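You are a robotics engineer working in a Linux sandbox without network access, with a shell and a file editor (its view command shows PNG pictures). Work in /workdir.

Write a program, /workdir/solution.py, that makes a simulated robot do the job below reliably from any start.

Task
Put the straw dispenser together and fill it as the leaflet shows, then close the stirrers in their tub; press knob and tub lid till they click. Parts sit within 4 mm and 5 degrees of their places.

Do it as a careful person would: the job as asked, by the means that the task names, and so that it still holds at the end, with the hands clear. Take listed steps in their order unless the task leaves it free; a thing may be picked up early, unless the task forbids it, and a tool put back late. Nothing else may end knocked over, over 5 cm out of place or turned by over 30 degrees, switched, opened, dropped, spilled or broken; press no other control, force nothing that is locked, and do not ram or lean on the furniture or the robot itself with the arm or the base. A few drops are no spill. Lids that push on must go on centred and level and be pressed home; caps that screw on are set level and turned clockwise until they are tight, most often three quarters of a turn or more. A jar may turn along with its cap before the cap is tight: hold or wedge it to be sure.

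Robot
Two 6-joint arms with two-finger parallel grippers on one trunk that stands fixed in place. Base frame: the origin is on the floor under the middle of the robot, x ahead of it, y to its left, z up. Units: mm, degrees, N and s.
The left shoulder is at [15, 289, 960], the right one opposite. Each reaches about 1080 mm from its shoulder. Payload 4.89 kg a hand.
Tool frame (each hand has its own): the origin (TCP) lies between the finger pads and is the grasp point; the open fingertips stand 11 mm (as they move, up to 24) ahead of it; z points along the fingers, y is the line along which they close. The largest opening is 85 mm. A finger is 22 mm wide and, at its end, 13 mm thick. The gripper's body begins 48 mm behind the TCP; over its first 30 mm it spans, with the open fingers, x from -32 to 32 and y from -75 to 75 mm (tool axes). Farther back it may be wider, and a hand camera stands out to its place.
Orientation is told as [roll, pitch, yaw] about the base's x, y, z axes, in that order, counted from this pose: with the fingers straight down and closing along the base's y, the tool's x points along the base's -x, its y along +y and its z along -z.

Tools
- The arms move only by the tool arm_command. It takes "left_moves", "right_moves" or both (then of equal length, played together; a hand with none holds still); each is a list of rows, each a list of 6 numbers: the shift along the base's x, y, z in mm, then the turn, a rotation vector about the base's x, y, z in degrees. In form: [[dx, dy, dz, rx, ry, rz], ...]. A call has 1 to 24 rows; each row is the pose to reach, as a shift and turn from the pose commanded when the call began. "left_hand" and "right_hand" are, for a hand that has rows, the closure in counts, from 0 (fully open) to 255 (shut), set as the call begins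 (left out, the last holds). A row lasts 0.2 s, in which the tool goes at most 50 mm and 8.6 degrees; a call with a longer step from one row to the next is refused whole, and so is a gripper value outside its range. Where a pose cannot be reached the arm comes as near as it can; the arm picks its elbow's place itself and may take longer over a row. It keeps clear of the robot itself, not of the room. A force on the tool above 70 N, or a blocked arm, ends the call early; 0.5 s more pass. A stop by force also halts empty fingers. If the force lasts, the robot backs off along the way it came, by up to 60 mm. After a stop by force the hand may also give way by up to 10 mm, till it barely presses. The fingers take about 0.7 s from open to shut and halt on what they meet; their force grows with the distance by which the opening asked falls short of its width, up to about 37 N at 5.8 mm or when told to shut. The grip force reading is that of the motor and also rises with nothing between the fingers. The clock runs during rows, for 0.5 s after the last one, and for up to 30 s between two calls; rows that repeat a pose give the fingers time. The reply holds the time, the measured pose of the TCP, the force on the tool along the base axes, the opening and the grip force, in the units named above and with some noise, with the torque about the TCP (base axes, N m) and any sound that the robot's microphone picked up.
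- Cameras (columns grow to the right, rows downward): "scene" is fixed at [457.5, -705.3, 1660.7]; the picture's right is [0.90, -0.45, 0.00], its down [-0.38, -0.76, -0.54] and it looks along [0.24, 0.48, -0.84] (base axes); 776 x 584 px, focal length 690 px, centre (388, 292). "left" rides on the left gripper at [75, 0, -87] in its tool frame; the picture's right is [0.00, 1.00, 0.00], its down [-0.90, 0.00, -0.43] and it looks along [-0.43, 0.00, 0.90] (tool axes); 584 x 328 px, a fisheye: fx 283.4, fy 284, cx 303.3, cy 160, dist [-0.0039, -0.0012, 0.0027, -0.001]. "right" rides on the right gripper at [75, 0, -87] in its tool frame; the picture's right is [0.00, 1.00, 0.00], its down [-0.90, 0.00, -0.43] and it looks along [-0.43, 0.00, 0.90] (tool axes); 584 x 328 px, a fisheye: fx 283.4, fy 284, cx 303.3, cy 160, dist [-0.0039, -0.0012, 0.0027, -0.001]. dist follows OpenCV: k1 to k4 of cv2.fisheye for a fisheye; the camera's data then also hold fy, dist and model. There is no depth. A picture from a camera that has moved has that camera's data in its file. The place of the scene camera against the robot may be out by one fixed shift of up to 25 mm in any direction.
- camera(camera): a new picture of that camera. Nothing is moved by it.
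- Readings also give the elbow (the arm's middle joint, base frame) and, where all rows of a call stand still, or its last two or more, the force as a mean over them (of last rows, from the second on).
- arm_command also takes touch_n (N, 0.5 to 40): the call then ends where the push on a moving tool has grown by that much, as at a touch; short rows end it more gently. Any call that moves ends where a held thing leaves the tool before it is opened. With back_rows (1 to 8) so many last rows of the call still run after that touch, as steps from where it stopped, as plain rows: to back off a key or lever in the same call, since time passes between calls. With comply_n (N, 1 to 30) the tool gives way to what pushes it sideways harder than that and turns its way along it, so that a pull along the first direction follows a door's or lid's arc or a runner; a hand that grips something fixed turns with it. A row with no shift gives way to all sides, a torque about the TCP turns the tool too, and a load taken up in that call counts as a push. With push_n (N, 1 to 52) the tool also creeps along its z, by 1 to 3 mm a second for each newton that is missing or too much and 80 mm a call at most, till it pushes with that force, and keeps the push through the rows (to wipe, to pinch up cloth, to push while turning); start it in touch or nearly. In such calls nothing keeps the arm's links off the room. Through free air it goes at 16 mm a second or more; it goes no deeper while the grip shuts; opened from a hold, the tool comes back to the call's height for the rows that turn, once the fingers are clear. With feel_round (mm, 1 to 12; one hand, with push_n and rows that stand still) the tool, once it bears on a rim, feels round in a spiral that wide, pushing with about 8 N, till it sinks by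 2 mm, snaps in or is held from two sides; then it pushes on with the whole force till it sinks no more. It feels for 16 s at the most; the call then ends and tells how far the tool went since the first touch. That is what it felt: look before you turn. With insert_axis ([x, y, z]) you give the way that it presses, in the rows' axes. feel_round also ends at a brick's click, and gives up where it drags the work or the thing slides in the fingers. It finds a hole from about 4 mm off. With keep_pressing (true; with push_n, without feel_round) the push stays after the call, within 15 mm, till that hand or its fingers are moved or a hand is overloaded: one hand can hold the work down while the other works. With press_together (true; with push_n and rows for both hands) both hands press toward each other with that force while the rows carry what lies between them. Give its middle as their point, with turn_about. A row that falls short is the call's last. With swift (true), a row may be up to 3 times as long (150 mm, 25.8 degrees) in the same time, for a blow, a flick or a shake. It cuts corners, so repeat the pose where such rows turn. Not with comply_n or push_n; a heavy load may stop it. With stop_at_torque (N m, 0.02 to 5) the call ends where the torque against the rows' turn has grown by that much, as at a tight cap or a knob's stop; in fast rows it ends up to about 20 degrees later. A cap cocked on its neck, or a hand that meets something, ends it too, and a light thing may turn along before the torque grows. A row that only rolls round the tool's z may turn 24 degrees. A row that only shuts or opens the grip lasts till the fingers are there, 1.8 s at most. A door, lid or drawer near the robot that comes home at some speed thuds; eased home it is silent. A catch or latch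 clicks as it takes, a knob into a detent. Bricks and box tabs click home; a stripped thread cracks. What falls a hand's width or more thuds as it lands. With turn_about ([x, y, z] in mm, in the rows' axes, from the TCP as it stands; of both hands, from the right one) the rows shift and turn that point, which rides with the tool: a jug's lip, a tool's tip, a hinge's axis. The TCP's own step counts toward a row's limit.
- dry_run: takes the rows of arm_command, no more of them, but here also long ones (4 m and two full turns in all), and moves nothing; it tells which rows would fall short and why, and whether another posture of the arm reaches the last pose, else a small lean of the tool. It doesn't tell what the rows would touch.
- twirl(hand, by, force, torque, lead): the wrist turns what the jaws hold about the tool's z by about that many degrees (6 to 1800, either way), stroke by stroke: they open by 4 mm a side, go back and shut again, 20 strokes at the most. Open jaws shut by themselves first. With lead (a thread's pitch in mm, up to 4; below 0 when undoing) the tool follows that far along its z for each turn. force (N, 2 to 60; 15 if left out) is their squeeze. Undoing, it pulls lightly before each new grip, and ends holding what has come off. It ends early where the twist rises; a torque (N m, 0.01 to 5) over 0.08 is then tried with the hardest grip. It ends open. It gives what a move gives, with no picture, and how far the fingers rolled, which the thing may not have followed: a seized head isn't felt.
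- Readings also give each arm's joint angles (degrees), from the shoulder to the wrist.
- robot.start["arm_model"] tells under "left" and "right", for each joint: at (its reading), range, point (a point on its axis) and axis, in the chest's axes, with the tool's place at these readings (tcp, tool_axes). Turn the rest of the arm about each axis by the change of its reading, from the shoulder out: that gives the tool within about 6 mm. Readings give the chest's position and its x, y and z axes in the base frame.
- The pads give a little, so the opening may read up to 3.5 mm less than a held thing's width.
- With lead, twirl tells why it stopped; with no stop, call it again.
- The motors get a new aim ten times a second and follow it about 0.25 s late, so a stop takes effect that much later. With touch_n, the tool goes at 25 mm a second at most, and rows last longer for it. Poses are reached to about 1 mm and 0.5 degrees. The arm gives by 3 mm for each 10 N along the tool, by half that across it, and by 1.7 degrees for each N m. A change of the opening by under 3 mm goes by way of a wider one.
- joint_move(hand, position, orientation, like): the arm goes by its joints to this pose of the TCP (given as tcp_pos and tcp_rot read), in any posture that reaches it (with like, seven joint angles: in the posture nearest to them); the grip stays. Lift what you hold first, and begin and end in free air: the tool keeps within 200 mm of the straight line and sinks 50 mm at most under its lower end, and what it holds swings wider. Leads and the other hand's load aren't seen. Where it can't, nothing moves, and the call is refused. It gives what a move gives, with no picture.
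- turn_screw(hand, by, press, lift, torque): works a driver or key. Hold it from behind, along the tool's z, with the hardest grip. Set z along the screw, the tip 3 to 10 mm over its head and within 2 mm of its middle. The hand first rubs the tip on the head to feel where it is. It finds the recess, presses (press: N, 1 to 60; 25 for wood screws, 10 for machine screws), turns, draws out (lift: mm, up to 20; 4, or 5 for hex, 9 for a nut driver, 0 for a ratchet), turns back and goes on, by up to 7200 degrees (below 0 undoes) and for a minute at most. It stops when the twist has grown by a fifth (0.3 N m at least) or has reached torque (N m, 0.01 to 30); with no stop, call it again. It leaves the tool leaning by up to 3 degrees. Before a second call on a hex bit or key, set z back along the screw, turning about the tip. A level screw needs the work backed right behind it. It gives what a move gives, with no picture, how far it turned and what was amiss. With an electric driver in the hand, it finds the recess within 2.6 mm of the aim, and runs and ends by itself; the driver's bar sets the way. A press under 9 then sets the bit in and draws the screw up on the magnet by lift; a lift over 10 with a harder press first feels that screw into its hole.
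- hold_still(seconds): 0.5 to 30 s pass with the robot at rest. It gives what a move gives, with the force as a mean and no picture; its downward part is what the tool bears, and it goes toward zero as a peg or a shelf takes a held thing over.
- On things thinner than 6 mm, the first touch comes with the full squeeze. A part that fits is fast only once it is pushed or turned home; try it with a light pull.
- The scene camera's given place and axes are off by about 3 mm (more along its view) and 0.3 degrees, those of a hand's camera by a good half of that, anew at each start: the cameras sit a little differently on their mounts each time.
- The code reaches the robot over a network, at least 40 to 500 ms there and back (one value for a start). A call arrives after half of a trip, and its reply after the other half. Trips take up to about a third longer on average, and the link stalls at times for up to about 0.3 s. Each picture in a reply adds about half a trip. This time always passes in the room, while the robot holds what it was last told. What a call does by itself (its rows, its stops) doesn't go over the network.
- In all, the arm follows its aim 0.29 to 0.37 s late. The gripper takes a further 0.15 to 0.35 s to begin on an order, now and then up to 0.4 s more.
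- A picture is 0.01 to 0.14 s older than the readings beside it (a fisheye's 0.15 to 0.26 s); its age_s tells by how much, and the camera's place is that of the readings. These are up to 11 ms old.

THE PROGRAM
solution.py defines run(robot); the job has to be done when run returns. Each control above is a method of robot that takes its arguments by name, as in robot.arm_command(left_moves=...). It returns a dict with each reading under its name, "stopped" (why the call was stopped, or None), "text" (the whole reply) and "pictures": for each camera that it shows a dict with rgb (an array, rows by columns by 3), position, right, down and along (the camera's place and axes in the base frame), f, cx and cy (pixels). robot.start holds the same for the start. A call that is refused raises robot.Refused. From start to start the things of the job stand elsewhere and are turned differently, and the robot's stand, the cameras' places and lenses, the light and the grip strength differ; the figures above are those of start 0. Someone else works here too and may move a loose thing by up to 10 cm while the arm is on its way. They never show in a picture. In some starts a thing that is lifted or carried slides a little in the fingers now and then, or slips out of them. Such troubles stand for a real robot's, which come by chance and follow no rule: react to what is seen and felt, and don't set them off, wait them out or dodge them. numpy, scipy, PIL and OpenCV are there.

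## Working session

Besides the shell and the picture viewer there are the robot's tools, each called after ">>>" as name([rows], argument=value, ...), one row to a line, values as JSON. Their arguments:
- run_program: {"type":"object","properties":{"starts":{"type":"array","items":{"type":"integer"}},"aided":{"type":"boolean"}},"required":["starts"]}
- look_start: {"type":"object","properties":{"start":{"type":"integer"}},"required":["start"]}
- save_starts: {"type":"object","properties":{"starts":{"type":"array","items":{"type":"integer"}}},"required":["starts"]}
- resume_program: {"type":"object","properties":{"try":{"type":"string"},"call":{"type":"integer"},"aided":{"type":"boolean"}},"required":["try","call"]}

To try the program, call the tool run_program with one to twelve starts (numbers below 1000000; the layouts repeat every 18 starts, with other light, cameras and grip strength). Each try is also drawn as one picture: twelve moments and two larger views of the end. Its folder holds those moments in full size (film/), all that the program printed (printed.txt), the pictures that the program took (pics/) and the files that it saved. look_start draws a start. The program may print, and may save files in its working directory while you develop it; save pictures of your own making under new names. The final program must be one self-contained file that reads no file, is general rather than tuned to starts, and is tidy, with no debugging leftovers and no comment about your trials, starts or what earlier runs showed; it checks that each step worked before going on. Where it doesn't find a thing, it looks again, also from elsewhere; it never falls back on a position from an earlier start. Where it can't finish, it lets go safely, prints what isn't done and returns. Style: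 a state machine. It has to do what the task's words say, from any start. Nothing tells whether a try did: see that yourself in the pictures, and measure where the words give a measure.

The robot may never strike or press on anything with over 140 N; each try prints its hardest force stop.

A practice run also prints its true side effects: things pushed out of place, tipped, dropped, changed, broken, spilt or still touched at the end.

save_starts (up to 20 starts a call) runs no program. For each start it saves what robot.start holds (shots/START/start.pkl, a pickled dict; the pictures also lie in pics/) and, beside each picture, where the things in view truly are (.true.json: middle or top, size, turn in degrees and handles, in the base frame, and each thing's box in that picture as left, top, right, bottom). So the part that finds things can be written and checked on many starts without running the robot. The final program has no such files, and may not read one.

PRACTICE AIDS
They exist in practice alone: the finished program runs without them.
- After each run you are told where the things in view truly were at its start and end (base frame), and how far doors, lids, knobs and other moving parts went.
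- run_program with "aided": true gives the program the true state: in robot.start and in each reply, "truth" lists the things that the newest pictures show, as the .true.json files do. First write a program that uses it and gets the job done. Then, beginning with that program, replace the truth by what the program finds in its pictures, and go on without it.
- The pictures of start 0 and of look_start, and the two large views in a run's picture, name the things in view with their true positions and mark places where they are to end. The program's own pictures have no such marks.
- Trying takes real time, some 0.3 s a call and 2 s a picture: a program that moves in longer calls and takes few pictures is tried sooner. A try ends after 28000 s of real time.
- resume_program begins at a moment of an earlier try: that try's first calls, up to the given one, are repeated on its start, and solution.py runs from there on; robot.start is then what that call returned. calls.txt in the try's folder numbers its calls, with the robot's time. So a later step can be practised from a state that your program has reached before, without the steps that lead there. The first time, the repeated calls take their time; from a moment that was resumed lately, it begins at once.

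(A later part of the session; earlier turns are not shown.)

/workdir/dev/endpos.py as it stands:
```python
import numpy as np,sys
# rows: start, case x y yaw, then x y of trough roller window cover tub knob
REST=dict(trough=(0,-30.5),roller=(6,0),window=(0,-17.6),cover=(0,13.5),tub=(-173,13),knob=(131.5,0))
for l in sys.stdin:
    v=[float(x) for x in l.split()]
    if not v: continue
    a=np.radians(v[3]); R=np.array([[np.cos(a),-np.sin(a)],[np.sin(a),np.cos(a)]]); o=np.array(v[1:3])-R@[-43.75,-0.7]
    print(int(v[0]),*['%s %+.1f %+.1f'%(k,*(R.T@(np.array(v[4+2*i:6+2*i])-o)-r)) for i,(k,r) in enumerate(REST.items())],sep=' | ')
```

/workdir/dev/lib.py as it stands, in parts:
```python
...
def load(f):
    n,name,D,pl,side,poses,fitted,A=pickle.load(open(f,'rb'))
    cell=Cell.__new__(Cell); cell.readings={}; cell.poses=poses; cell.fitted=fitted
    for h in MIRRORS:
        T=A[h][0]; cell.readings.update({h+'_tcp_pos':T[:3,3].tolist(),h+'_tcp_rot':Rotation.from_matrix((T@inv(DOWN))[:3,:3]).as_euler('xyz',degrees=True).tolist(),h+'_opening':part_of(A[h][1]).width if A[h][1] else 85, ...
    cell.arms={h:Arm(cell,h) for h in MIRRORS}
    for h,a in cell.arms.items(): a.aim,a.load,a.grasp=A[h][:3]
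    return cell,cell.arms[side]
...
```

View /workdir/runs/053_start4000/film.png

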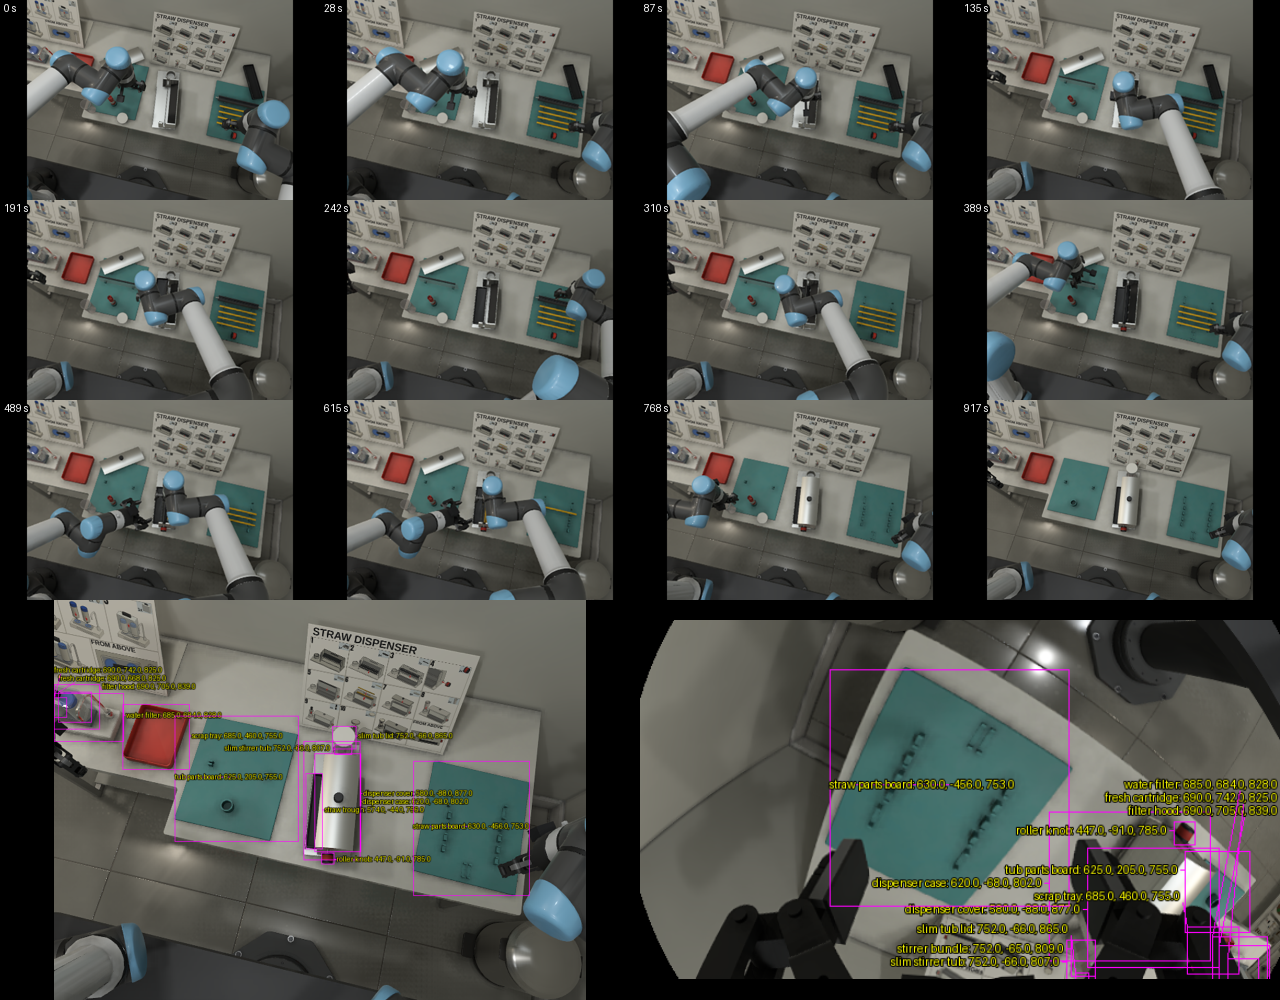

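```bash
cd /workdir && cat > dev/inner.py <<'EOF'
import glob,json,sys,os,cv2,numpy as np
ims=[]
for l in sys.stdin:
    v=l.split()
    if not v: continue
    run,x,y,yaw=v[0],*map(float,v[1:4]); a=np.radians(yaw); R=np.array([[np.cos(a),-np.sin(a),0],[np.sin(a),np.cos(a),0],[0,0,1]]); o=np.array([x,y,740])-R@[-43.75,-0.7,0]
    F=sorted(glob.glob(f'runs/{run}/pics/*.png'),key=lambda f:int(os.path.basename(f).split('_')[0])); best=None
    for f in F:
        if 'scene' in f: continue
        P=json.load(open(f[:-4]+'.json')); e=R.T@(np.array(P['position'])-o)
        if abs(e[0])>170 or abs(e[1]-15)>45 or e[2]<200: continue
        U,W=np.meshgrid(np.arange(-135,155,0.6),np.arange(65,-45,-0.6)); pts=o+np.dstack([U,W,0*U+62])@R.T
        L=(pts-P['position'])@np.c_[P['right'],P['down'],P['along']]; r=np.hypot(L[...,0],L[...,1]); t=np.arctan2(r,L[...,2])
        uv=(np.array([P['cx'],P['cy']])+P['f']*L[...,:2]*(t/r)[...,None]-.5).astype(np.float32)
        im=cv2.remap(cv2.imread(f),uv,None,cv2.INTER_CUBIC); g=im.astype(int)
        n=((g[...,1]-g[...,0]>22)&(g[...,2]-g[...,0]>35)&(g[...,1]>0.6*g[...,2])).sum()
        if n>1500: best=(f,im)
    im=(np.clip(best[1]/255*1.5,0,1)**.7*255).astype(np.uint8); cv2.putText(im,run[-4:]+' '+os.path.basename(best[0]),(4,14),0,.5,(255,0,255)); ims.append(im)
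while len(ims)%3: ims.append(0*ims[0])
cv2.imwrite('v/inner.png',np.vstack([np.hstack(ims[k:k+3]) for k in range(0,len(ims),3)]))
EOF
python3 dev/inner.py <<'EOF'
053_start4000 620 -68 -173
053_start4001 715 -124 -164
053_start4002 769 -20 -92
053_start4003 723 -173 -28
053_start4004 643 -6 -92
053_start4005 758 26 -89
053_start4006 738 -18 -90
053_start4007 515 -78 -77
053_start4008 763 -21 -98
053_start4009 594 -75 -54
053_start4010 690 -13 -129
053_start4011 691 -69 -84
EOF
```

```text
(no output)
```

View /workdir/v/inner.png

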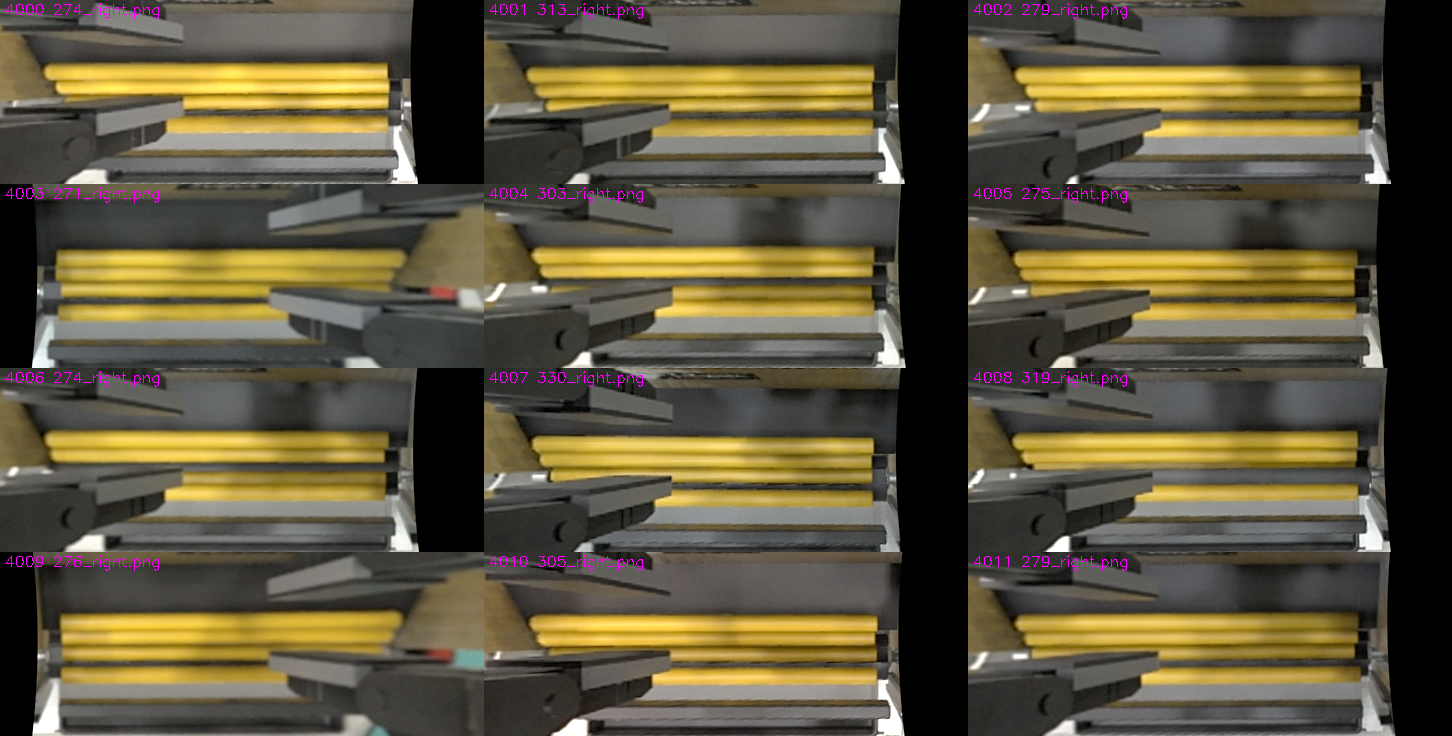

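```bash
cd /workdir && cmp solution.py /tmp/final_d.py && echo same
```

```text
same
```

>>> run_program(starts=[4012,4013,4014,4015,4016,4017,4018,4019,4020,4021,4022,4023])

```text
start 4012: the program ran to its end; ended at 969 s after 365 calls; force stops 0; side effects: none; picture: runs/054_start4012/film.png
truly, at the start (base frame, mm): dispenser case middle [768.0, -48.0, 802.0], turned -178.0 degrees; jumbo straw middle [784.0, -345.0, 767.0], turned -180.0 degrees; jumbo straw middle [753.0, -345.0, 767.0], turned -180.0 degrees; jumbo straw middle [722.0, -345.0, 767.0], turned -180.0 degrees; jumbo straw middle [691.0, -345.0, 767.0], turned -180.0 degrees; straw trough middle [967.0, -301.0, 755.0], turned -15.0 degrees; grooved roller middle [826.0, -345.0, 766.0], turned 0.0 degrees; dispenser window middle [774.0, 287.0, 790.0], turned -90.0 degrees; dispenser cover middle [935.0, 335.0, 770.0], turned 48.0 degrees; slim stirrer tub middle [658.0, 414.0, 807.0], turned -80.0 degrees; stirrer bundle middle [664.0, 286.0, 805.0], turned -90.0 degrees; roller knob middle [644.0, -345.0, 765.0], turned 0.0 degrees; slim tub lid middle [707.0, 198.0, 754.0], turned 130.0 degrees; tub parts board middle [759.0, 287.0, 755.0], turned -90.0 degrees; straw parts board middle [775.0, -345.0, 753.0], turned -90.0 degrees; scrap tray middle [835.0, 560.0, 755.0], turned -90.0 degrees
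truly, at the end (base frame, mm): dispenser case middle [646.0, -29.0, 802.0], turned -90.0 degrees; jumbo straw middle [636.0, -73.0, 801.0], turned 169.0 degrees; straw trough middle [616.0, -74.0, 756.0], turned -90.0 degrees; grooved roller middle [647.0, -78.0, 784.0], turned 179.0 degrees; dispenser window middle [630.0, -73.0, 822.0], turned -90.0 degrees; dispenser cover middle [662.0, -72.0, 877.0], turned 90.0 degrees; slim stirrer tub middle [659.0, 102.0, 807.0], turned -111.0 degrees; stirrer bundle middle [659.0, 98.0, 809.0], turned -125.0 degrees; roller knob middle [646.0, -205.0, 785.0], turned 0.0 degrees; slim tub lid middle [659.0, 102.0, 865.0], turned 131.0 degrees
The dispenser is put together and filled, and the stirrer tub is closed.

start 4013: the program ran to its end; ended at 1047 s after 386 calls; force stops 0; side effects: none; picture: runs/054_start4013/film.png
truly, at the start (base frame, mm): dispenser case middle [775.0, -48.0, 802.0], turned 178.0 degrees; jumbo straw middle [787.0, -378.0, 767.0], turned 176.0 degrees; jumbo straw middle [756.0, -375.0, 767.0], turned 176.0 degrees; jumbo straw middle [725.0, -373.0, 767.0], turned 176.0 degrees; jumbo straw middle [694.0, -371.0, 767.0], turned 176.0 degrees; straw trough middle [967.0, -391.0, 755.0], turned 24.0 degrees; grooved roller middle [830.0, -381.0, 766.0], turned -4.0 degrees; dispenser window middle [790.0, 255.0, 790.0], turned -90.0 degrees; dispenser cover middle [946.0, 288.0, 769.0], turned 86.0 degrees; slim stirrer tub middle [708.0, 369.0, 807.0], turned -14.0 degrees; stirrer bundle middle [680.0, 255.0, 805.0], turned -90.0 degrees; roller knob middle [648.0, -367.0, 765.0], turned -4.0 degrees; slim tub lid middle [628.0, 166.0, 754.0], turned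 1.0 degrees; straw parts board middle [779.0, -377.0, 753.0], turned -94.0 degrees; tub parts board middle [775.0, 255.0, 755.0], turned -90.0 degrees
truly, at the end (base frame, mm): dispenser case middle [746.0, -57.0, 802.0], turned -95.0 degrees; jumbo straw middle [733.0, -98.0, 802.0], turned 175.0 degrees; jumbo straw middle [756.0, -99.0, 800.0], turned -5.0 degrees; jumbo straw middle [746.0, -99.0, 794.0], turned -5.0 degrees; straw trough middle [713.0, -97.0, 756.0], turned 85.0 degrees; grooved roller middle [742.0, -106.0, 784.0], turned 175.0 degrees; dispenser window middle [726.0, -99.0, 822.0], turned -95.0 degrees; dispenser cover middle [758.0, -102.0, 877.0], turned 85.0 degrees; slim stirrer tub middle [770.0, 73.0, 807.0], turned -50.0 degrees; stirrer bundle middle [769.0, 73.0, 809.0], turned -101.0 degrees; roller knob middle [732.0, -232.0, 785.0], turned -5.0 degrees; slim tub lid middle [770.0, 73.0, 865.0], turned -6.0 degrees; straw parts board middle [778.0, -377.0, 753.0], turned -94.0 degrees
trough, carry: the right arm was stopped: stopped in row 7 (right hand): the held thing left the tool; the commanded pose is now the measured one
The dispenser is put together and filled, and the stirrer tub is closed.

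start 4014: the program ran to its end; ended at 1105 s after 414 calls; force stops 0; side effects: none; picture: runs/054_start4014/film.png
truly, at the start (base frame, mm): dispenser case middle [757.0, -228.0, 802.0], turned 3.0 degrees; jumbo straw middle [775.0, -484.0, 767.0], turned -176.0 degrees; jumbo straw middle [744.0, -486.0, 767.0], turned -176.0 degrees; jumbo straw middle [713.0, -488.0, 767.0], turned -176.0 degrees; jumbo straw middle [682.0, -491.0, 767.0], turned -176.0 degrees; straw trough middle [963.0, -456.0, 754.0], turned 172.0 degrees; grooved roller middle [817.0, -480.0, 766.0], turned 4.0 degrees; dispenser window middle [778.0, 131.0, 790.0], turned -89.0 degrees; dispenser cover middle [928.0, 129.0, 771.0], turned -172.0 degrees; slim stirrer tub middle [665.0, 190.0, 807.0], turned 92.0 degrees; stirrer bundle middle [668.0, 128.0, 805.0], turned -89.0 degrees; roller knob middle [636.0, -494.0, 765.0], turned 4.0 degrees; slim tub lid middle [631.0, 13.0, 754.0], turned -67.0 degrees; tub parts board middle [763.0, 130.0, 755.0], turned -89.0 degrees; straw parts board middle [766.0, -484.0, 753.0], turned -86.0 degrees
truly, at the end (base frame, mm): dispenser case middle [762.0, -180.0, 802.0], turned -36.0 degrees; jumbo straw middle [790.0, -212.0, 802.0], turned -126.0 degrees; jumbo straw middle [809.0, -187.0, 805.0], turned -126.0 degrees; jumbo straw middle [805.0, -194.0, 800.0], turned 54.0 degrees; jumbo straw middle [798.0, -201.0, 795.0], turned 54.0 degrees; straw trough middle [779.0, -229.0, 756.0], turned 144.0 degrees; grooved roller middle [802.0, -208.0, 784.0], turned -126.0 degrees; dispenser window middle [788.0, -219.0, 822.0], turned -36.0 degrees; dispenser cover middle [807.0, -192.0, 877.0], turned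 144.0 degrees; slim stirrer tub middle [665.0, -92.0, 807.0], turned 57.0 degrees; stirrer bundle middle [665.0, -94.0, 809.0], turned -93.0 degrees; roller knob middle [904.0, -282.0, 785.0], turned -126.0 degrees; slim tub lid middle [665.0, -92.0, 865.0], turned -72.0 degrees; straw parts board middle [767.0, -484.0, 753.0], turned -86.0 degrees; fresh cartridge middle [840.0, 618.0, 825.0], turned -90.0 degrees
knob, pick: it is not where it was
The dispenser is put together and filled, and the stirrer tub is closed.

start 4015: the program ran to its end; ended at 1270 s after 504 calls; force stops 0; side effects: none; picture: runs/054_start4015/film.png
truly, at the start (base frame, mm): dispenser case middle [808.0, -19.0, 802.0], turned 40.0 degrees; jumbo straw middle [823.0, -350.0, 767.0], turned 178.0 degrees; jumbo straw middle [792.0, -349.0, 767.0], turned 178.0 degrees; jumbo straw middle [761.0, -348.0, 767.0], turned 178.0 degrees; jumbo straw middle [730.0, -347.0, 767.0], turned 178.0 degrees; straw trough middle [987.0, -363.0, 755.0], turned 75.0 degrees; grooved roller middle [865.0, -351.0, 766.0], turned -2.0 degrees; dispenser window middle [839.0, 319.0, 790.0], turned -83.0 degrees; dispenser cover middle [928.0, 330.0, 771.0], turned -83.0 degrees; slim stirrer tub middle [740.0, 412.0, 807.0], turned 20.0 degrees; stirrer bundle middle [729.0, 307.0, 805.0], turned -83.0 degrees; roller knob middle [683.0, -346.0, 765.0], turned -2.0 degrees; slim tub lid middle [702.0, 190.0, 754.0], turned -178.0 degrees; tub parts board middle [824.0, 318.0, 755.0], turned -83.0 degrees; straw parts board middle [814.0, -350.0, 753.0], turned -92.0 degrees
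truly, at the end (base frame, mm): dispenser case middle [759.0, -15.0, 802.0], turned -91.0 degrees; jumbo straw middle [748.0, -56.0, 801.0], turned 179.0 degrees; jumbo straw middle [762.0, -57.0, 795.0], turned 178.0 degrees; jumbo straw middle [780.0, -58.0, 805.0], turned 178.0 degrees; jumbo straw middle [772.0, -56.0, 800.0], turned -2.0 degrees; straw trough middle [728.0, -57.0, 756.0], turned 89.0 degrees; grooved roller middle [759.0, -64.0, 784.0], turned 178.0 degrees; dispenser window middle [742.0, -58.0, 822.0], turned -91.0 degrees; dispenser cover middle [774.0, -58.0, 877.0], turned -91.0 degrees; slim stirrer tub middle [777.0, 115.0, 807.0], turned -11.0 degrees; stirrer bundle middle [776.0, 115.0, 809.0], turned -79.0 degrees; roller knob middle [756.0, -190.0, 785.0], turned -2.0 degrees; slim tub lid middle [777.0, 115.0, 865.0], turned -179.0 degrees
knob, mate: its bore does not find the axle
knob, mate: its bore does not find the axle
The dispenser is put together and filled, and the stirrer tub is closed.

start 4016: the program ran to its end; ended at 965 s after 368 calls; force stops 0; side effects: none; picture: runs/054_start4016/film.png
truly, at the start (base frame, mm): dispenser case middle [808.0, -69.0, 802.0], turned 150.0 degrees; jumbo straw middle [842.0, -390.0, 767.0], turned 180.0 degrees; jumbo straw middle [811.0, -390.0, 767.0], turned 180.0 degrees; jumbo straw middle [780.0, -390.0, 767.0], turned 180.0 degrees; jumbo straw middle [749.0, -390.0, 767.0], turned 180.0 degrees; straw trough middle [1033.0, -375.0, 754.0], turned -171.0 degrees; grooved roller middle [884.0, -391.0, 766.0], turned 0.0 degrees; dispenser window middle [844.0, 262.0, 790.0], turned -87.0 degrees; dispenser cover middle [934.0, 266.0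, 771.0], turned -87.0 degrees; slim stirrer tub middle [787.0, 242.0, 807.0], turned 0.0 degrees; stirrer bundle middle [734.0, 257.0, 805.0], turned -87.0 degrees; roller knob middle [702.0, -390.0, 765.0], turned 0.0 degrees; slim tub lid middle [661.0, 219.0, 752.0], turned -164.0 degrees; straw parts board middle [833.0, -390.0, 753.0], turned -90.0 degrees; tub parts board middle [829.0, 262.0, 755.0], turned -87.0 degrees
truly, at the end (base frame, mm): dispenser case middle [709.0, -63.0, 802.0], turned -91.0 degrees; jumbo straw middle [698.0, -108.0, 802.0], turned 179.0 degrees; jumbo straw middle [712.0, -106.0, 795.0], turned -1.0 degrees; jumbo straw middle [722.0, -105.0, 800.0], turned -1.0 degrees; straw trough middle [679.0, -105.0, 756.0], turned -91.0 degrees; grooved roller middle [709.0, -112.0, 784.0], turned 179.0 degrees; dispenser window middle [692.0, -105.0, 822.0], turned -91.0 degrees; dispenser cover middle [725.0, -105.0, 877.0], turned -91.0 degrees; slim stirrer tub middle [724.0, 69.0, 807.0], turned 2.0 degrees; stirrer bundle middle [723.0, 66.0, 809.0], turned -84.0 degrees; roller knob middle [707.0, -238.0, 785.0], turned -1.0 degrees; slim tub lid middle [724.0, 69.0, 865.0], turned -132.0 degrees
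The dispenser is put together and filled, and the stirrer tub is closed.

start 4017: the program ran to its end; ended at 871 s after 362 calls; force stops 0; side effects: none; picture: runs/054_start4017/film.png
truly, at the start (base frame, mm): dispenser case middle [770.0, -112.0, 802.0], turned 158.0 degrees; jumbo straw middle [784.0, -395.0, 767.0], turned -180.0 degrees; jumbo straw middle [753.0, -395.0, 767.0], turned -180.0 degrees; jumbo straw middle [722.0, -395.0, 767.0], turned -180.0 degrees; jumbo straw middle [691.0, -395.0, 767.0], turned -180.0 degrees; straw trough middle [897.0, -395.0, 756.0], turned -90.0 degrees; grooved roller middle [826.0, -395.0, 766.0], turned 0.0 degrees; dispenser window middle [796.0, 242.0, 790.0], turned -88.0 degrees; dispenser cover middle [982.0, 257.0, 769.0], turned -21.0 degrees; slim stirrer tub middle [713.0, 328.0, 807.0], turned -54.0 degrees; stirrer bundle middle [686.0, 239.0, 805.0], turned -88.0 degrees; roller knob middle [644.0, -395.0, 765.0], turned 0.0 degrees; slim tub lid middle [629.0, 309.0, 754.0], turned -163.0 degrees; tub parts board middle [781.0, 242.0, 755.0], turned -88.0 degrees
truly, at the end (base frame, mm): dispenser case middle [688.0, -76.0, 802.0], turned -80.0 degrees; jumbo straw middle [685.0, -118.0, 802.0], turned -170.0 degrees; jumbo straw middle [694.0, -117.0, 795.0], turned 10.0 degrees; jumbo straw middle [709.0, -115.0, 800.0], turned 10.0 degrees; straw trough middle [666.0, -124.0, 756.0], turned -80.0 degrees; grooved roller middle [698.0, -124.0, 784.0], turned 10.0 degrees; dispenser window middle [679.0, -121.0, 822.0], turned -80.0 degrees; dispenser cover middle [710.0, -116.0, 877.0], turned -80.0 degrees; slim stirrer tub middle [678.0, 56.0, 807.0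], turned -74.0 degrees; stirrer bundle middle [679.0, 54.0, 809.0], turned -99.0 degrees; roller knob middle [720.0, -249.0, 785.0], turned 10.0 degrees; slim tub lid middle [678.0, 56.0, 865.0], turned 178.0 degrees; straw parts board middle [775.0, -395.0, 753.0], turned -90.0 degrees
The dispenser is put together and filled, and the stirrer tub is closed.

start 4018: the program ran to its end; ended at 869 s after 338 calls; force stops 0; side effects: none; picture: runs/054_start4018/film.png
truly, at the start (base frame, mm): dispenser case middle [620.0, -68.0, 802.0], turned -173.0 degrees; jumbo straw middle [638.0, -456.0, 767.0], turned 179.0 degrees; jumbo straw middle [607.0, -456.0, 767.0], turned 179.0 degrees; jumbo straw middle [576.0, -455.0, 767.0], turned 179.0 degrees; jumbo straw middle [545.0, -454.0, 767.0], turned 179.0 degrees; straw trough middle [825.0, -519.0, 754.0], turned -160.0 degrees; grooved roller middle [681.0, -457.0, 766.0], turned -1.0 degrees; dispenser window middle [640.0, 205.0, 790.0], turned -90.0 degrees; dispenser cover middle [787.0, 230.0, 771.0], turned 128.0 degrees; slim stirrer tub middle [470.0, 311.0, 807.0], turned -160.0 degrees; stirrer bundle middle [530.0, 205.0, 805.0], turned -90.0 degrees; roller knob middle [499.0, -453.0, 765.0], turned -1.0 degrees; slim tub lid middle [462.0, 137.0, 753.0], turned 111.0 degrees; straw parts board middle [630.0, -456.0, 753.0], turned -91.0 degrees; tub parts board middle [625.0, 205.0, 755.0], turned -90.0 degrees
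truly, at the end (base frame, mm): dispenser case middle [620.0, -68.0, 802.0], turned -173.0 degrees; straw trough middle [571.0, -44.0, 756.0], turned 7.0 degrees; dispenser cover middle [580.0, -90.0, 877.0], turned -173.0 degrees; slim stirrer tub middle [752.0, -65.0, 807.0], turned 177.0 degrees; stirrer bundle middle [749.0, -65.0, 809.0], turned -107.0 degrees; roller knob middle [447.0, -92.0, 785.0], turned -82.0 degrees; slim tub lid middle [752.0, -65.0, 865.0], turned 119.0 degrees; straw parts board middle [630.0, -456.0, 753.0], turned -91.0 degrees; fresh cartridge middle [690.0, 668.0, 825.0], turned -90.0 degrees; scrap tray middle [685.0, 460.0, 755.0], turned -90.0 degrees; filter hood middle [690.0, 705.0, 839.0], turned -90.0 degrees; fresh cartridge middle [690.0, 742.0, 825.0], turned -90.0 degrees; water filter middle [685.0, 684.0, 828.0], turned -90.0 degrees; tub parts board middle [625.0, 205.0, 755.0], turned -90.0 degrees
The dispenser is put together and filled, and the stirrer tub is closed.

start 4019: the program ran to its end; ended at 840 s after 322 calls; force stops 0; side effects: none; picture: runs/054_start4019/film.png
truly, at the start (base frame, mm): dispenser case middle [715.0, -124.0, 802.0], turned -164.0 degrees; jumbo straw middle [717.0, -437.0, 767.0], turned 177.0 degrees; jumbo straw middle [686.0, -435.0, 767.0], turned 177.0 degrees; jumbo straw middle [655.0, -434.0, 767.0], turned 177.0 degrees; jumbo straw middle [624.0, -432.0, 767.0], turned 177.0 degrees; straw trough middle [927.0, -408.0, 754.0], turned 170.0 degrees; grooved roller middle [759.0, -440.0, 766.0], turned -3.0 degrees; dispenser window middle [741.0, 200.0, 790.0], turned -89.0 degrees; dispenser cover middle [905.0, 235.0, 768.0],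 turned -90.0 degrees; slim stirrer tub middle [605.0, 322.0, 807.0], turned -53.0 degrees; stirrer bundle middle [631.0, 198.0, 805.0], turned -89.0 degrees; roller knob middle [577.0, -429.0, 765.0], turned -3.0 degrees; slim tub lid middle [557.0, 56.0, 750.0], turned -57.0 degrees; tub parts board middle [726.0, 200.0, 755.0], turned -89.0 degrees; straw parts board middle [708.0, -437.0, 753.0], turned -93.0 degrees
truly, at the end (base frame, mm): dispenser case middle [716.0, -124.0, 802.0], turned -164.0 degrees; jumbo straw middle [671.0, -127.0, 801.0], turned 106.0 degrees; jumbo straw middle [677.0, -139.0, 795.0], turned -73.0 degrees; jumbo straw middle [681.0, -157.0, 805.0], turned 106.0 degrees; jumbo straw middle [678.0, -149.0, 800.0], turned -74.0 degrees; straw trough middle [666.0, -108.0, 756.0], turned -164.0 degrees; grooved roller middle [669.0, -139.0, 784.0], turned 107.0 degrees; dispenser window middle [670.0, -120.0, 822.0], turned -164.0 degrees; dispenser cover middle [680.0, -151.0, 877.0], turned -164.0 degrees; slim stirrer tub middle [845.0, -99.0, 807.0], turned -68.0 degrees; stirrer bundle middle [847.0, -97.0, 809.0], turned -101.0 degrees; roller knob middle [548.0, -175.0, 785.0], turned -73.0 degrees; slim tub lid middle [845.0, -99.0, 865.0], turned -71.0 degrees; straw parts board middle [708.0, -437.0, 753.0], turned -93.0 degrees; fresh cartridge middle [790.0, 668.0, 825.0], turned -90.0 degrees; scrap tray middle [785.0, 460.0, 755.0], turned -90.0 degrees
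The dispenser is put together and filled, and the stirrer tub is closed.

start 4020: the program ran to its end; ended at 871 s after 334 calls; force stops 0; side effects: none; picture: runs/054_start4020/film.png
truly, at the start (base frame, mm): dispenser case middle [769.0, -20.0, 802.0], turned -92.0 degrees; jumbo straw middle [774.0, -353.0, 767.0], turned -179.0 degrees; jumbo straw middle [743.0, -354.0, 767.0], turned -179.0 degrees; jumbo straw middle [712.0, -354.0, 767.0], turned -179.0 degrees; jumbo straw middle [681.0, -355.0, 767.0], turned -179.0 degrees; straw trough middle [940.0, -403.0, 755.0], turned 62.0 degrees; grooved roller middle [817.0, -352.0, 766.0], turned 1.0 degrees; dispenser window middle [795.0, 306.0, 790.0], turned -89.0 degrees; dispenser cover middle [964.0, 306.0, 770.0], turned 171.0 degrees; slim stirrer tub middle [653.0, 429.0, 807.0], turned 38.0 degrees; stirrer bundle middle [685.0, 304.0, 805.0], turned -89.0 degrees; roller knob middle [635.0, -356.0, 765.0], turned 1.0 degrees; slim tub lid middle [631.0, 185.0, 752.0], turned -20.0 degrees; straw parts board middle [766.0, -353.0, 753.0], turned -89.0 degrees; tub parts board middle [780.0, 306.0, 755.0], turned -89.0 degrees
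truly, at the end (base frame, mm): dispenser case middle [769.0, -20.0, 802.0], turned -92.0 degrees; jumbo straw middle [758.0, -64.0, 802.0], turned 178.0 degrees; jumbo straw middle [771.0, -64.0, 795.0], turned -2.0 degrees; jumbo straw middle [790.0, -64.0, 805.0], turned 178.0 degrees; jumbo straw middle [782.0, -64.0, 800.0], turned -2.0 degrees; straw trough middle [738.0, -62.0, 756.0], turned 88.0 degrees; grooved roller middle [769.0, -69.0, 784.0], turned 178.0 degrees; dispenser window middle [752.0, -63.0, 822.0], turned -92.0 degrees; dispenser cover middle [784.0, -63.0, 877.0], turned 89.0 degrees; slim stirrer tub middle [786.0, 111.0, 807.0], turned 6.0 degrees; stirrer bundle middle [785.0, 110.0, 809.0], turned -96.0 degrees; roller knob middle [765.0, -195.0, 785.0], turned -2.0 degrees; slim tub lid middle [786.0, 111.0, 865.0], turned 7.0 degrees; straw parts board middle [766.0, -353.0, 753.0], turned -89.0 degrees
The dispenser is put together and filled, and the stirrer tub is closed.

start 4021: the program ran to its end; ended at 948 s after 338 calls; force stops 0; side effects: none; picture: runs/054_start4021/film.png
truly, at the start (base frame, mm): dispenser case middle [723.0, -173.0, 802.0], turned -28.0 degrees; jumbo straw middle [740.0, -489.0, 767.0], turned -177.0 degrees; jumbo straw middle [709.0, -490.0, 767.0], turned -177.0 degrees; jumbo straw middle [678.0, -492.0, 767.0], turned -177.0 degrees; jumbo straw middle [647.0, -493.0, 767.0], turned -177.0 degrees; straw trough middle [922.0, -541.0, 755.0], turned 45.0 degrees; grooved roller middle [782.0, -487.0, 766.0], turned 3.0 degrees; dispenser window middle [740.0, 155.0, 790.0], turned -90.0 degrees; dispenser cover middle [830.0, 155.0, 771.0], turned -90.0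 degrees; slim stirrer tub middle [574.0, 284.0, 807.0], turned 101.0 degrees; stirrer bundle middle [630.0, 155.0, 805.0], turned -90.0 degrees; roller knob middle [600.0, -496.0, 765.0], turned 3.0 degrees; slim tub lid middle [559.0, 133.0, 753.0], turned -27.0 degrees; tub parts board middle [725.0, 155.0, 755.0], turned -90.0 degrees
truly, at the end (base frame, mm): dispenser case middle [723.0, -173.0, 802.0], turned -28.0 degrees; jumbo straw middle [764.0, -191.0, 795.0], turned -118.0 degrees; jumbo straw middle [758.0, -204.0, 801.0], turned -118.0 degrees; jumbo straw middle [772.0, -175.0, 805.0], turned -118.0 degrees; jumbo straw middle [768.0, -182.0, 800.0], turned 62.0 degrees; straw trough middle [747.0, -220.0, 756.0], turned 152.0 degrees; grooved roller middle [766.0, -195.0, 784.0], turned -118.0 degrees; dispenser window middle [753.0, -208.0, 822.0], turned -28.0 degrees; dispenser cover middle [768.0, -180.0, 877.0], turned -28.0 degrees; slim stirrer tub middle [613.0, -101.0, 807.0], turned 75.0 degrees; stirrer bundle middle [615.0, -102.0, 809.0], turned -117.0 degrees; roller knob middle [878.0, -254.0, 785.0], turned 62.0 degrees; slim tub lid middle [613.0, -101.0, 865.0], turned -54.0 degrees; straw parts board middle [731.0, -489.0, 753.0], turned -87.0 degrees; fresh cartridge middle [790.0, 618.0, 825.0], turned -90.0 degrees; filter hood middle [790.0, 655.0, 839.0], turned -90.0 degrees
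The dispenser is put together and filled, and the stirrer tub is closed.

start 4022: the program ran to its end; ended at 965 s after 396 calls; force stops 0; side effects: none; picture: runs/054_start4022/film.png
truly, at the start (base frame, mm): dispenser case middle [667.0, 9.0, 802.0], turned -15.0 degrees; jumbo straw middle [691.0, -323.0, 767.0], turned 179.0 degrees; jumbo straw middle [660.0, -322.0, 767.0], turned 179.0 degrees; jumbo straw middle [629.0, -322.0, 767.0], turned 179.0 degrees; jumbo straw middle [598.0, -321.0, 767.0], turned 179.0 degrees; straw trough middle [873.0, -379.0, 754.0], turned 108.0 degrees; grooved roller middle [734.0, -324.0, 766.0], turned -1.0 degrees; dispenser window middle [682.0, 310.0, 790.0], turned -87.0 degrees; dispenser cover middle [836.0, 337.0, 770.0], turned 27.0 degrees; slim stirrer tub middle [591.0, 404.0, 807.0], turned -35.0 degrees; stirrer bundle middle [572.0, 305.0, 805.0], turned -87.0 degrees; roller knob middle [552.0, -320.0, 765.0], turned -1.0 degrees; slim tub lid middle [523.0, 216.0, 754.0], turned -52.0 degrees; straw parts board middle [683.0, -323.0, 753.0], turned -91.0 degrees; tub parts board middle [667.0, 309.0, 755.0], turned -87.0 degrees; dispenser leaflet middle [960.0, -20.0, 873.0], turned -90.0 degrees
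truly, at the end (base frame, mm): dispenser case middle [676.0, -8.0, 802.0], turned -51.0 degrees; jumbo straw middle [696.0, -49.0, 801.0], turned -141.0 degrees; jumbo straw middle [721.0, -29.0, 805.0], turned -141.0 degrees; jumbo straw middle [714.0, -33.0, 800.0], turned 39.0 degrees; jumbo straw middle [706.0, -40.0, 795.0], turned 38.0 degrees; straw trough middle [680.0, -61.0, 756.0], turned 129.0 degrees; grooved roller middle [708.0, -46.0, 784.0], turned -142.0 degrees; dispenser window middle [690.0, -52.0, 822.0], turned -51.0 degrees; dispenser cover middle [716.0, -32.0, 877.0], turned -51.0 degrees; slim stirrer tub middle [605.0, 103.0, 807.0], turned -57.0 degrees; stirrer bundle middle [606.0, 100.0, 809.0], turned -108.0 degrees; roller knob middle [786.0, -145.0, 785.0], turned 39.0 degrees; slim tub lid middle [605.0, 103.0, 865.0], turned -45.0 degrees; tub parts board middle [667.0, 309.0, 755.0], turned -87.0 degrees; straw parts board middle [683.0, -323.0, 753.0], turned -91.0 degrees; scrap tray middle [735.0, 560.0, 755.0], turned -90.0 degrees
roller, pick: the right arm was stopped: stopped in row 7 (right hand): the held thing left the tool; the commanded pose is now the measured one
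The dispenser is put together and filled, and the stirrer tub is closed.

start 4023: the program ran to its end; ended at 910 s after 340 calls; force stops 0; side effects: none; picture: runs/054_start4023/film.png
truly, at the start (base frame, mm): dispenser case middle [758.0, 26.0, 802.0], turned -89.0 degrees; jumbo straw middle [784.0, -295.0, 767.0], turned -180.0 degrees; jumbo straw middle [753.0, -295.0, 767.0], turned -180.0 degrees; jumbo straw middle [722.0, -295.0, 767.0], turned -180.0 degrees; jumbo straw middle [691.0, -295.0, 767.0], turned -180.0 degrees; straw trough middle [979.0, -284.0, 754.0], turned 39.0 degrees; grooved roller middle [826.0, -295.0, 766.0], turned 0.0 degrees; dispenser window middle [790.0, 346.0, 790.0], turned -90.0 degrees; dispenser cover middle [952.0, 406.0, 770.0], turned -173.0 degrees; slim stirrer tub middle [707.0, 275.0, 807.0], turned 31.0 degrees; stirrer bundle middle [680.0, 346.0, 805.0], turned -90.0 degrees; roller knob middle [644.0, -295.0, 765.0], turned 0.0 degrees; slim tub lid middle [617.0, 330.0, 754.0], turned -110.0 degrees; tub parts board middle [775.0, 346.0, 755.0], turned -90.0 degrees; straw parts board middle [775.0, -295.0, 753.0], turned -90.0 degrees
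truly, at the end (base frame, mm): dispenser case middle [758.0, 26.0, 802.0], turned -89.0 degrees; jumbo straw middle [749.0, -18.0, 802.0], turned -179.0 degrees; jumbo straw middle [762.0, -17.0, 795.0], turned 1.0 degrees; straw trough middle [729.0, -18.0, 756.0], turned 91.0 degrees; grooved roller middle [759.0, -23.0, 784.0], turned -179.0 degrees; dispenser window middle [742.0, -18.0, 822.0], turned -89.0 degrees; dispenser cover middle [774.0, -18.0, 877.0], turned 91.0 degrees; slim stirrer tub middle [769.0, 156.0, 807.0], turned 32.0 degrees; stirrer bundle middle [769.0, 157.0, 809.0], turned -124.0 degrees; roller knob middle [762.0, -149.0, 785.0], turned 1.0 degrees; slim tub lid middle [769.0, 156.0, 865.0], turned -108.0 degrees
The dispenser is put together and filled, and the stirrer tub is closed.
```

```bash
cd /workdir && python3 dev/endpos.py <<'EOF'
4012 646 -29 -90 616 -74 647 -78 630 -73 662 -72 659 102 646 -205
4013 746 -57 -95 713 -97 742 -106 726 -99 758 -102 770 73 732 -232
4014 762 -180 -36 779 -229 802 -208 788 -219 807 -192 665 -92 904 -282
4015 759 -15 -91 728 -57 759 -64 742 -58 774 -58 777 115 756 -190
4016 709 -63 -91 679 -105 709 -112 692 -105 725 -105 724 69 707 -238
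4017 688 -76 -80 666 -124 698 -124 679 -121 710 -116 678 56 720 -249
4018 620 -68 -173 571 -44 nan nan nan nan 580 -90 752 -65 447 -92
4019 716 -124 -164 666 -108 669 -139 670 -120 680 -151 845 -99 548 -175
4020 769 -20 -92 738 -62 769 -69 752 -63 784 -63 786 111 765 -195
4021 723 -173 -28 747 -220 766 -195 753 -208 768 -180 613 -101 878 -254
4022 676 -8 -51 680 -61 708 -46 690 -52 716 -32 605 103 786 -145
4023 758 26 -89 729 -18 759 -23 742 -18 774 -18 769 156 762 -149
EOF
python3 dev/inner.py <<'EOF'
054_start4012 646 -29 -90
054_start4013 746 -57 -95
054_start4014 762 -180 -36
054_start4015 759 -15 -91
054_start4016 709 -63 -91
054_start4017 688 -76 -80
054_start4018 620 -68 -173
054_start4019 716 -124 -164
054_start4020 769 -20 -92
054_start4021 723 -173 -28
054_start4022 676 -8 -51
054_start4023 758 26 -89
EOF
cat runs/054_start4015/printed.txt; grep -n camera runs/054_start4015/calls.txt | awk '{print $1}' | cut -d: -f2 | tr '\n' ' '
```

```text
4012 | trough +1.2 -0.2 | roller -0.8 +0.3 | window +0.2 +0.9 | cover -0.7 +1.8 | tub -1.8 -0.7 | knob +0.8 -0.7
4013 | trough -1.0 +0.4 | roller -0.6 -0.4 | window -0.2 +0.6 | cover +0.0 +1.7 | tub -2.3 -1.1 | knob +0.3 +0.6
4014 | trough -1.2 +0.2 | roller -0.9 +0.2 | window +0.2 +0.6 | cover -0.3 +2.5 | tub -0.9 +0.5 | knob -0.4 +0.2
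4015 | trough -1.2 -0.5 | roller -0.8 +0.2 | window -0.5 +0.7 | cover -1.0 +1.5 | tub -1.0 +2.0 | knob -0.2 -0.6
4016 | trough -1.2 +0.5 | roller -0.8 +0.2 | window -1.5 +0.6 | cover -2.0 +2.5 | tub -3.0 -1.0 | knob -0.2 +0.4
4017 | trough -0.3 -0.2 | roller -0.7 +0.8 | window -1.0 +0.2 | cover -0.5 +0.5 | tub -2.5 -0.6 | knob +0.7 +0.8
4018 | trough +2.0 +0.0 | roller +nan +nan | window +nan +nan | cover -1.4 +2.8 | tub -2.1 -0.6 | knob -0.6 +2.0
4019 | trough -0.1 +0.6 | roller -0.4 +0.8 | window -0.6 +0.4 | cover -1.7 +1.8 | tub -1.6 -2.2 | knob +0.3 +2.0
4020 | trough -0.7 +0.3 | roller -0.8 +1.0 | window -0.2 +1.4 | cover -1.3 +2.3 | tub -2.3 -1.3 | knob -0.2 +1.4
4021 | trough -0.5 -0.4 | roller -1.5 +0.1 | window -0.8 +0.1 | cover -0.7 +0.7 | tub -1.7 -1.8 | knob -0.4 +0.5
4022 | trough -0.0 -0.4 | roller -0.1 +0.3 | window -0.7 +0.1 | cover +0.1 +1.8 | tub -1.7 +1.0 | knob +0.4 -1.4
4023 | trough -0.3 +0.0 | roller -0.7 -0.6 | window -0.0 +0.1 | cover +0.5 +1.0 | tub -0.5 -0.4 | knob -0.2 +0.2
knob, mate: its bore does not find the axle
knob, mate: its bore does not find the axle
The dispenser is put together and filled, and the stirrer tub is closed.
3 5 7 9 11 14 16 18 20 22 24 26 28 30 33 35 37 39 41 43 45 58 60 62 65 67 69 71 79 81 93 94 97 100 102 104 110 112 121 122 125 127 129 136 138 196 198 200 208 210 268 270 272 279 281 291 293 295 302 304 315 316 319 321 323 331 333 340 341 344 346 348 354 356 363 364 367 369 371 377 379 384 385 388 390 392 398 400 407 408 411 413 415 421 423 430 431 434 436 438 444 446 452 453 456 458 461 467 469 476 477 480 482 485 493 495 
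```

View /workdir/v/inner.png

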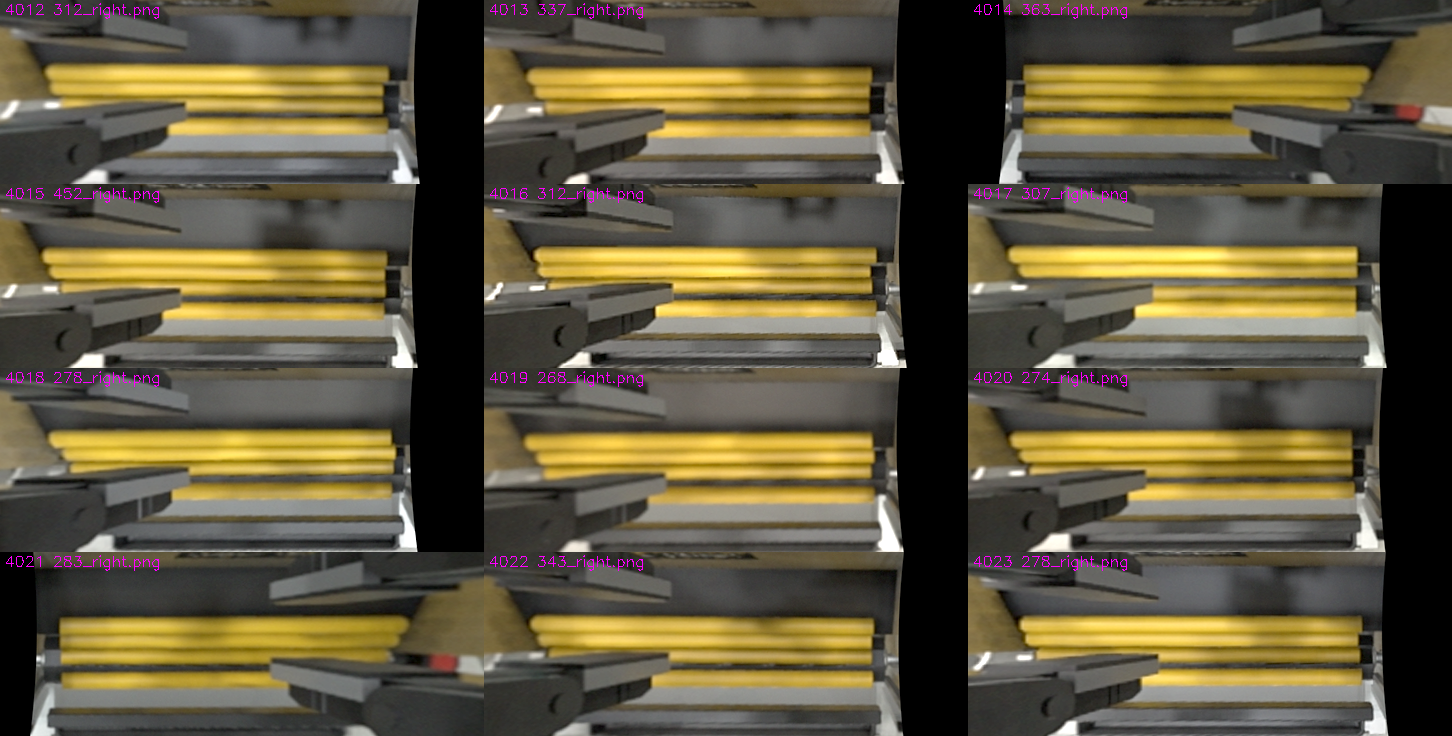

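```bash
cd /workdir && cmp solution.py /tmp/final_d.py && echo same && wc -l solution.py && python3 -c "import ast;ast.parse(open('solution.py').read());print('parses')" && grep -nE "open\(|pickle|truth|imwrite|\.save\(|np\.load" solution.py | head
```

```text
same
1940 solution.py
parses
```

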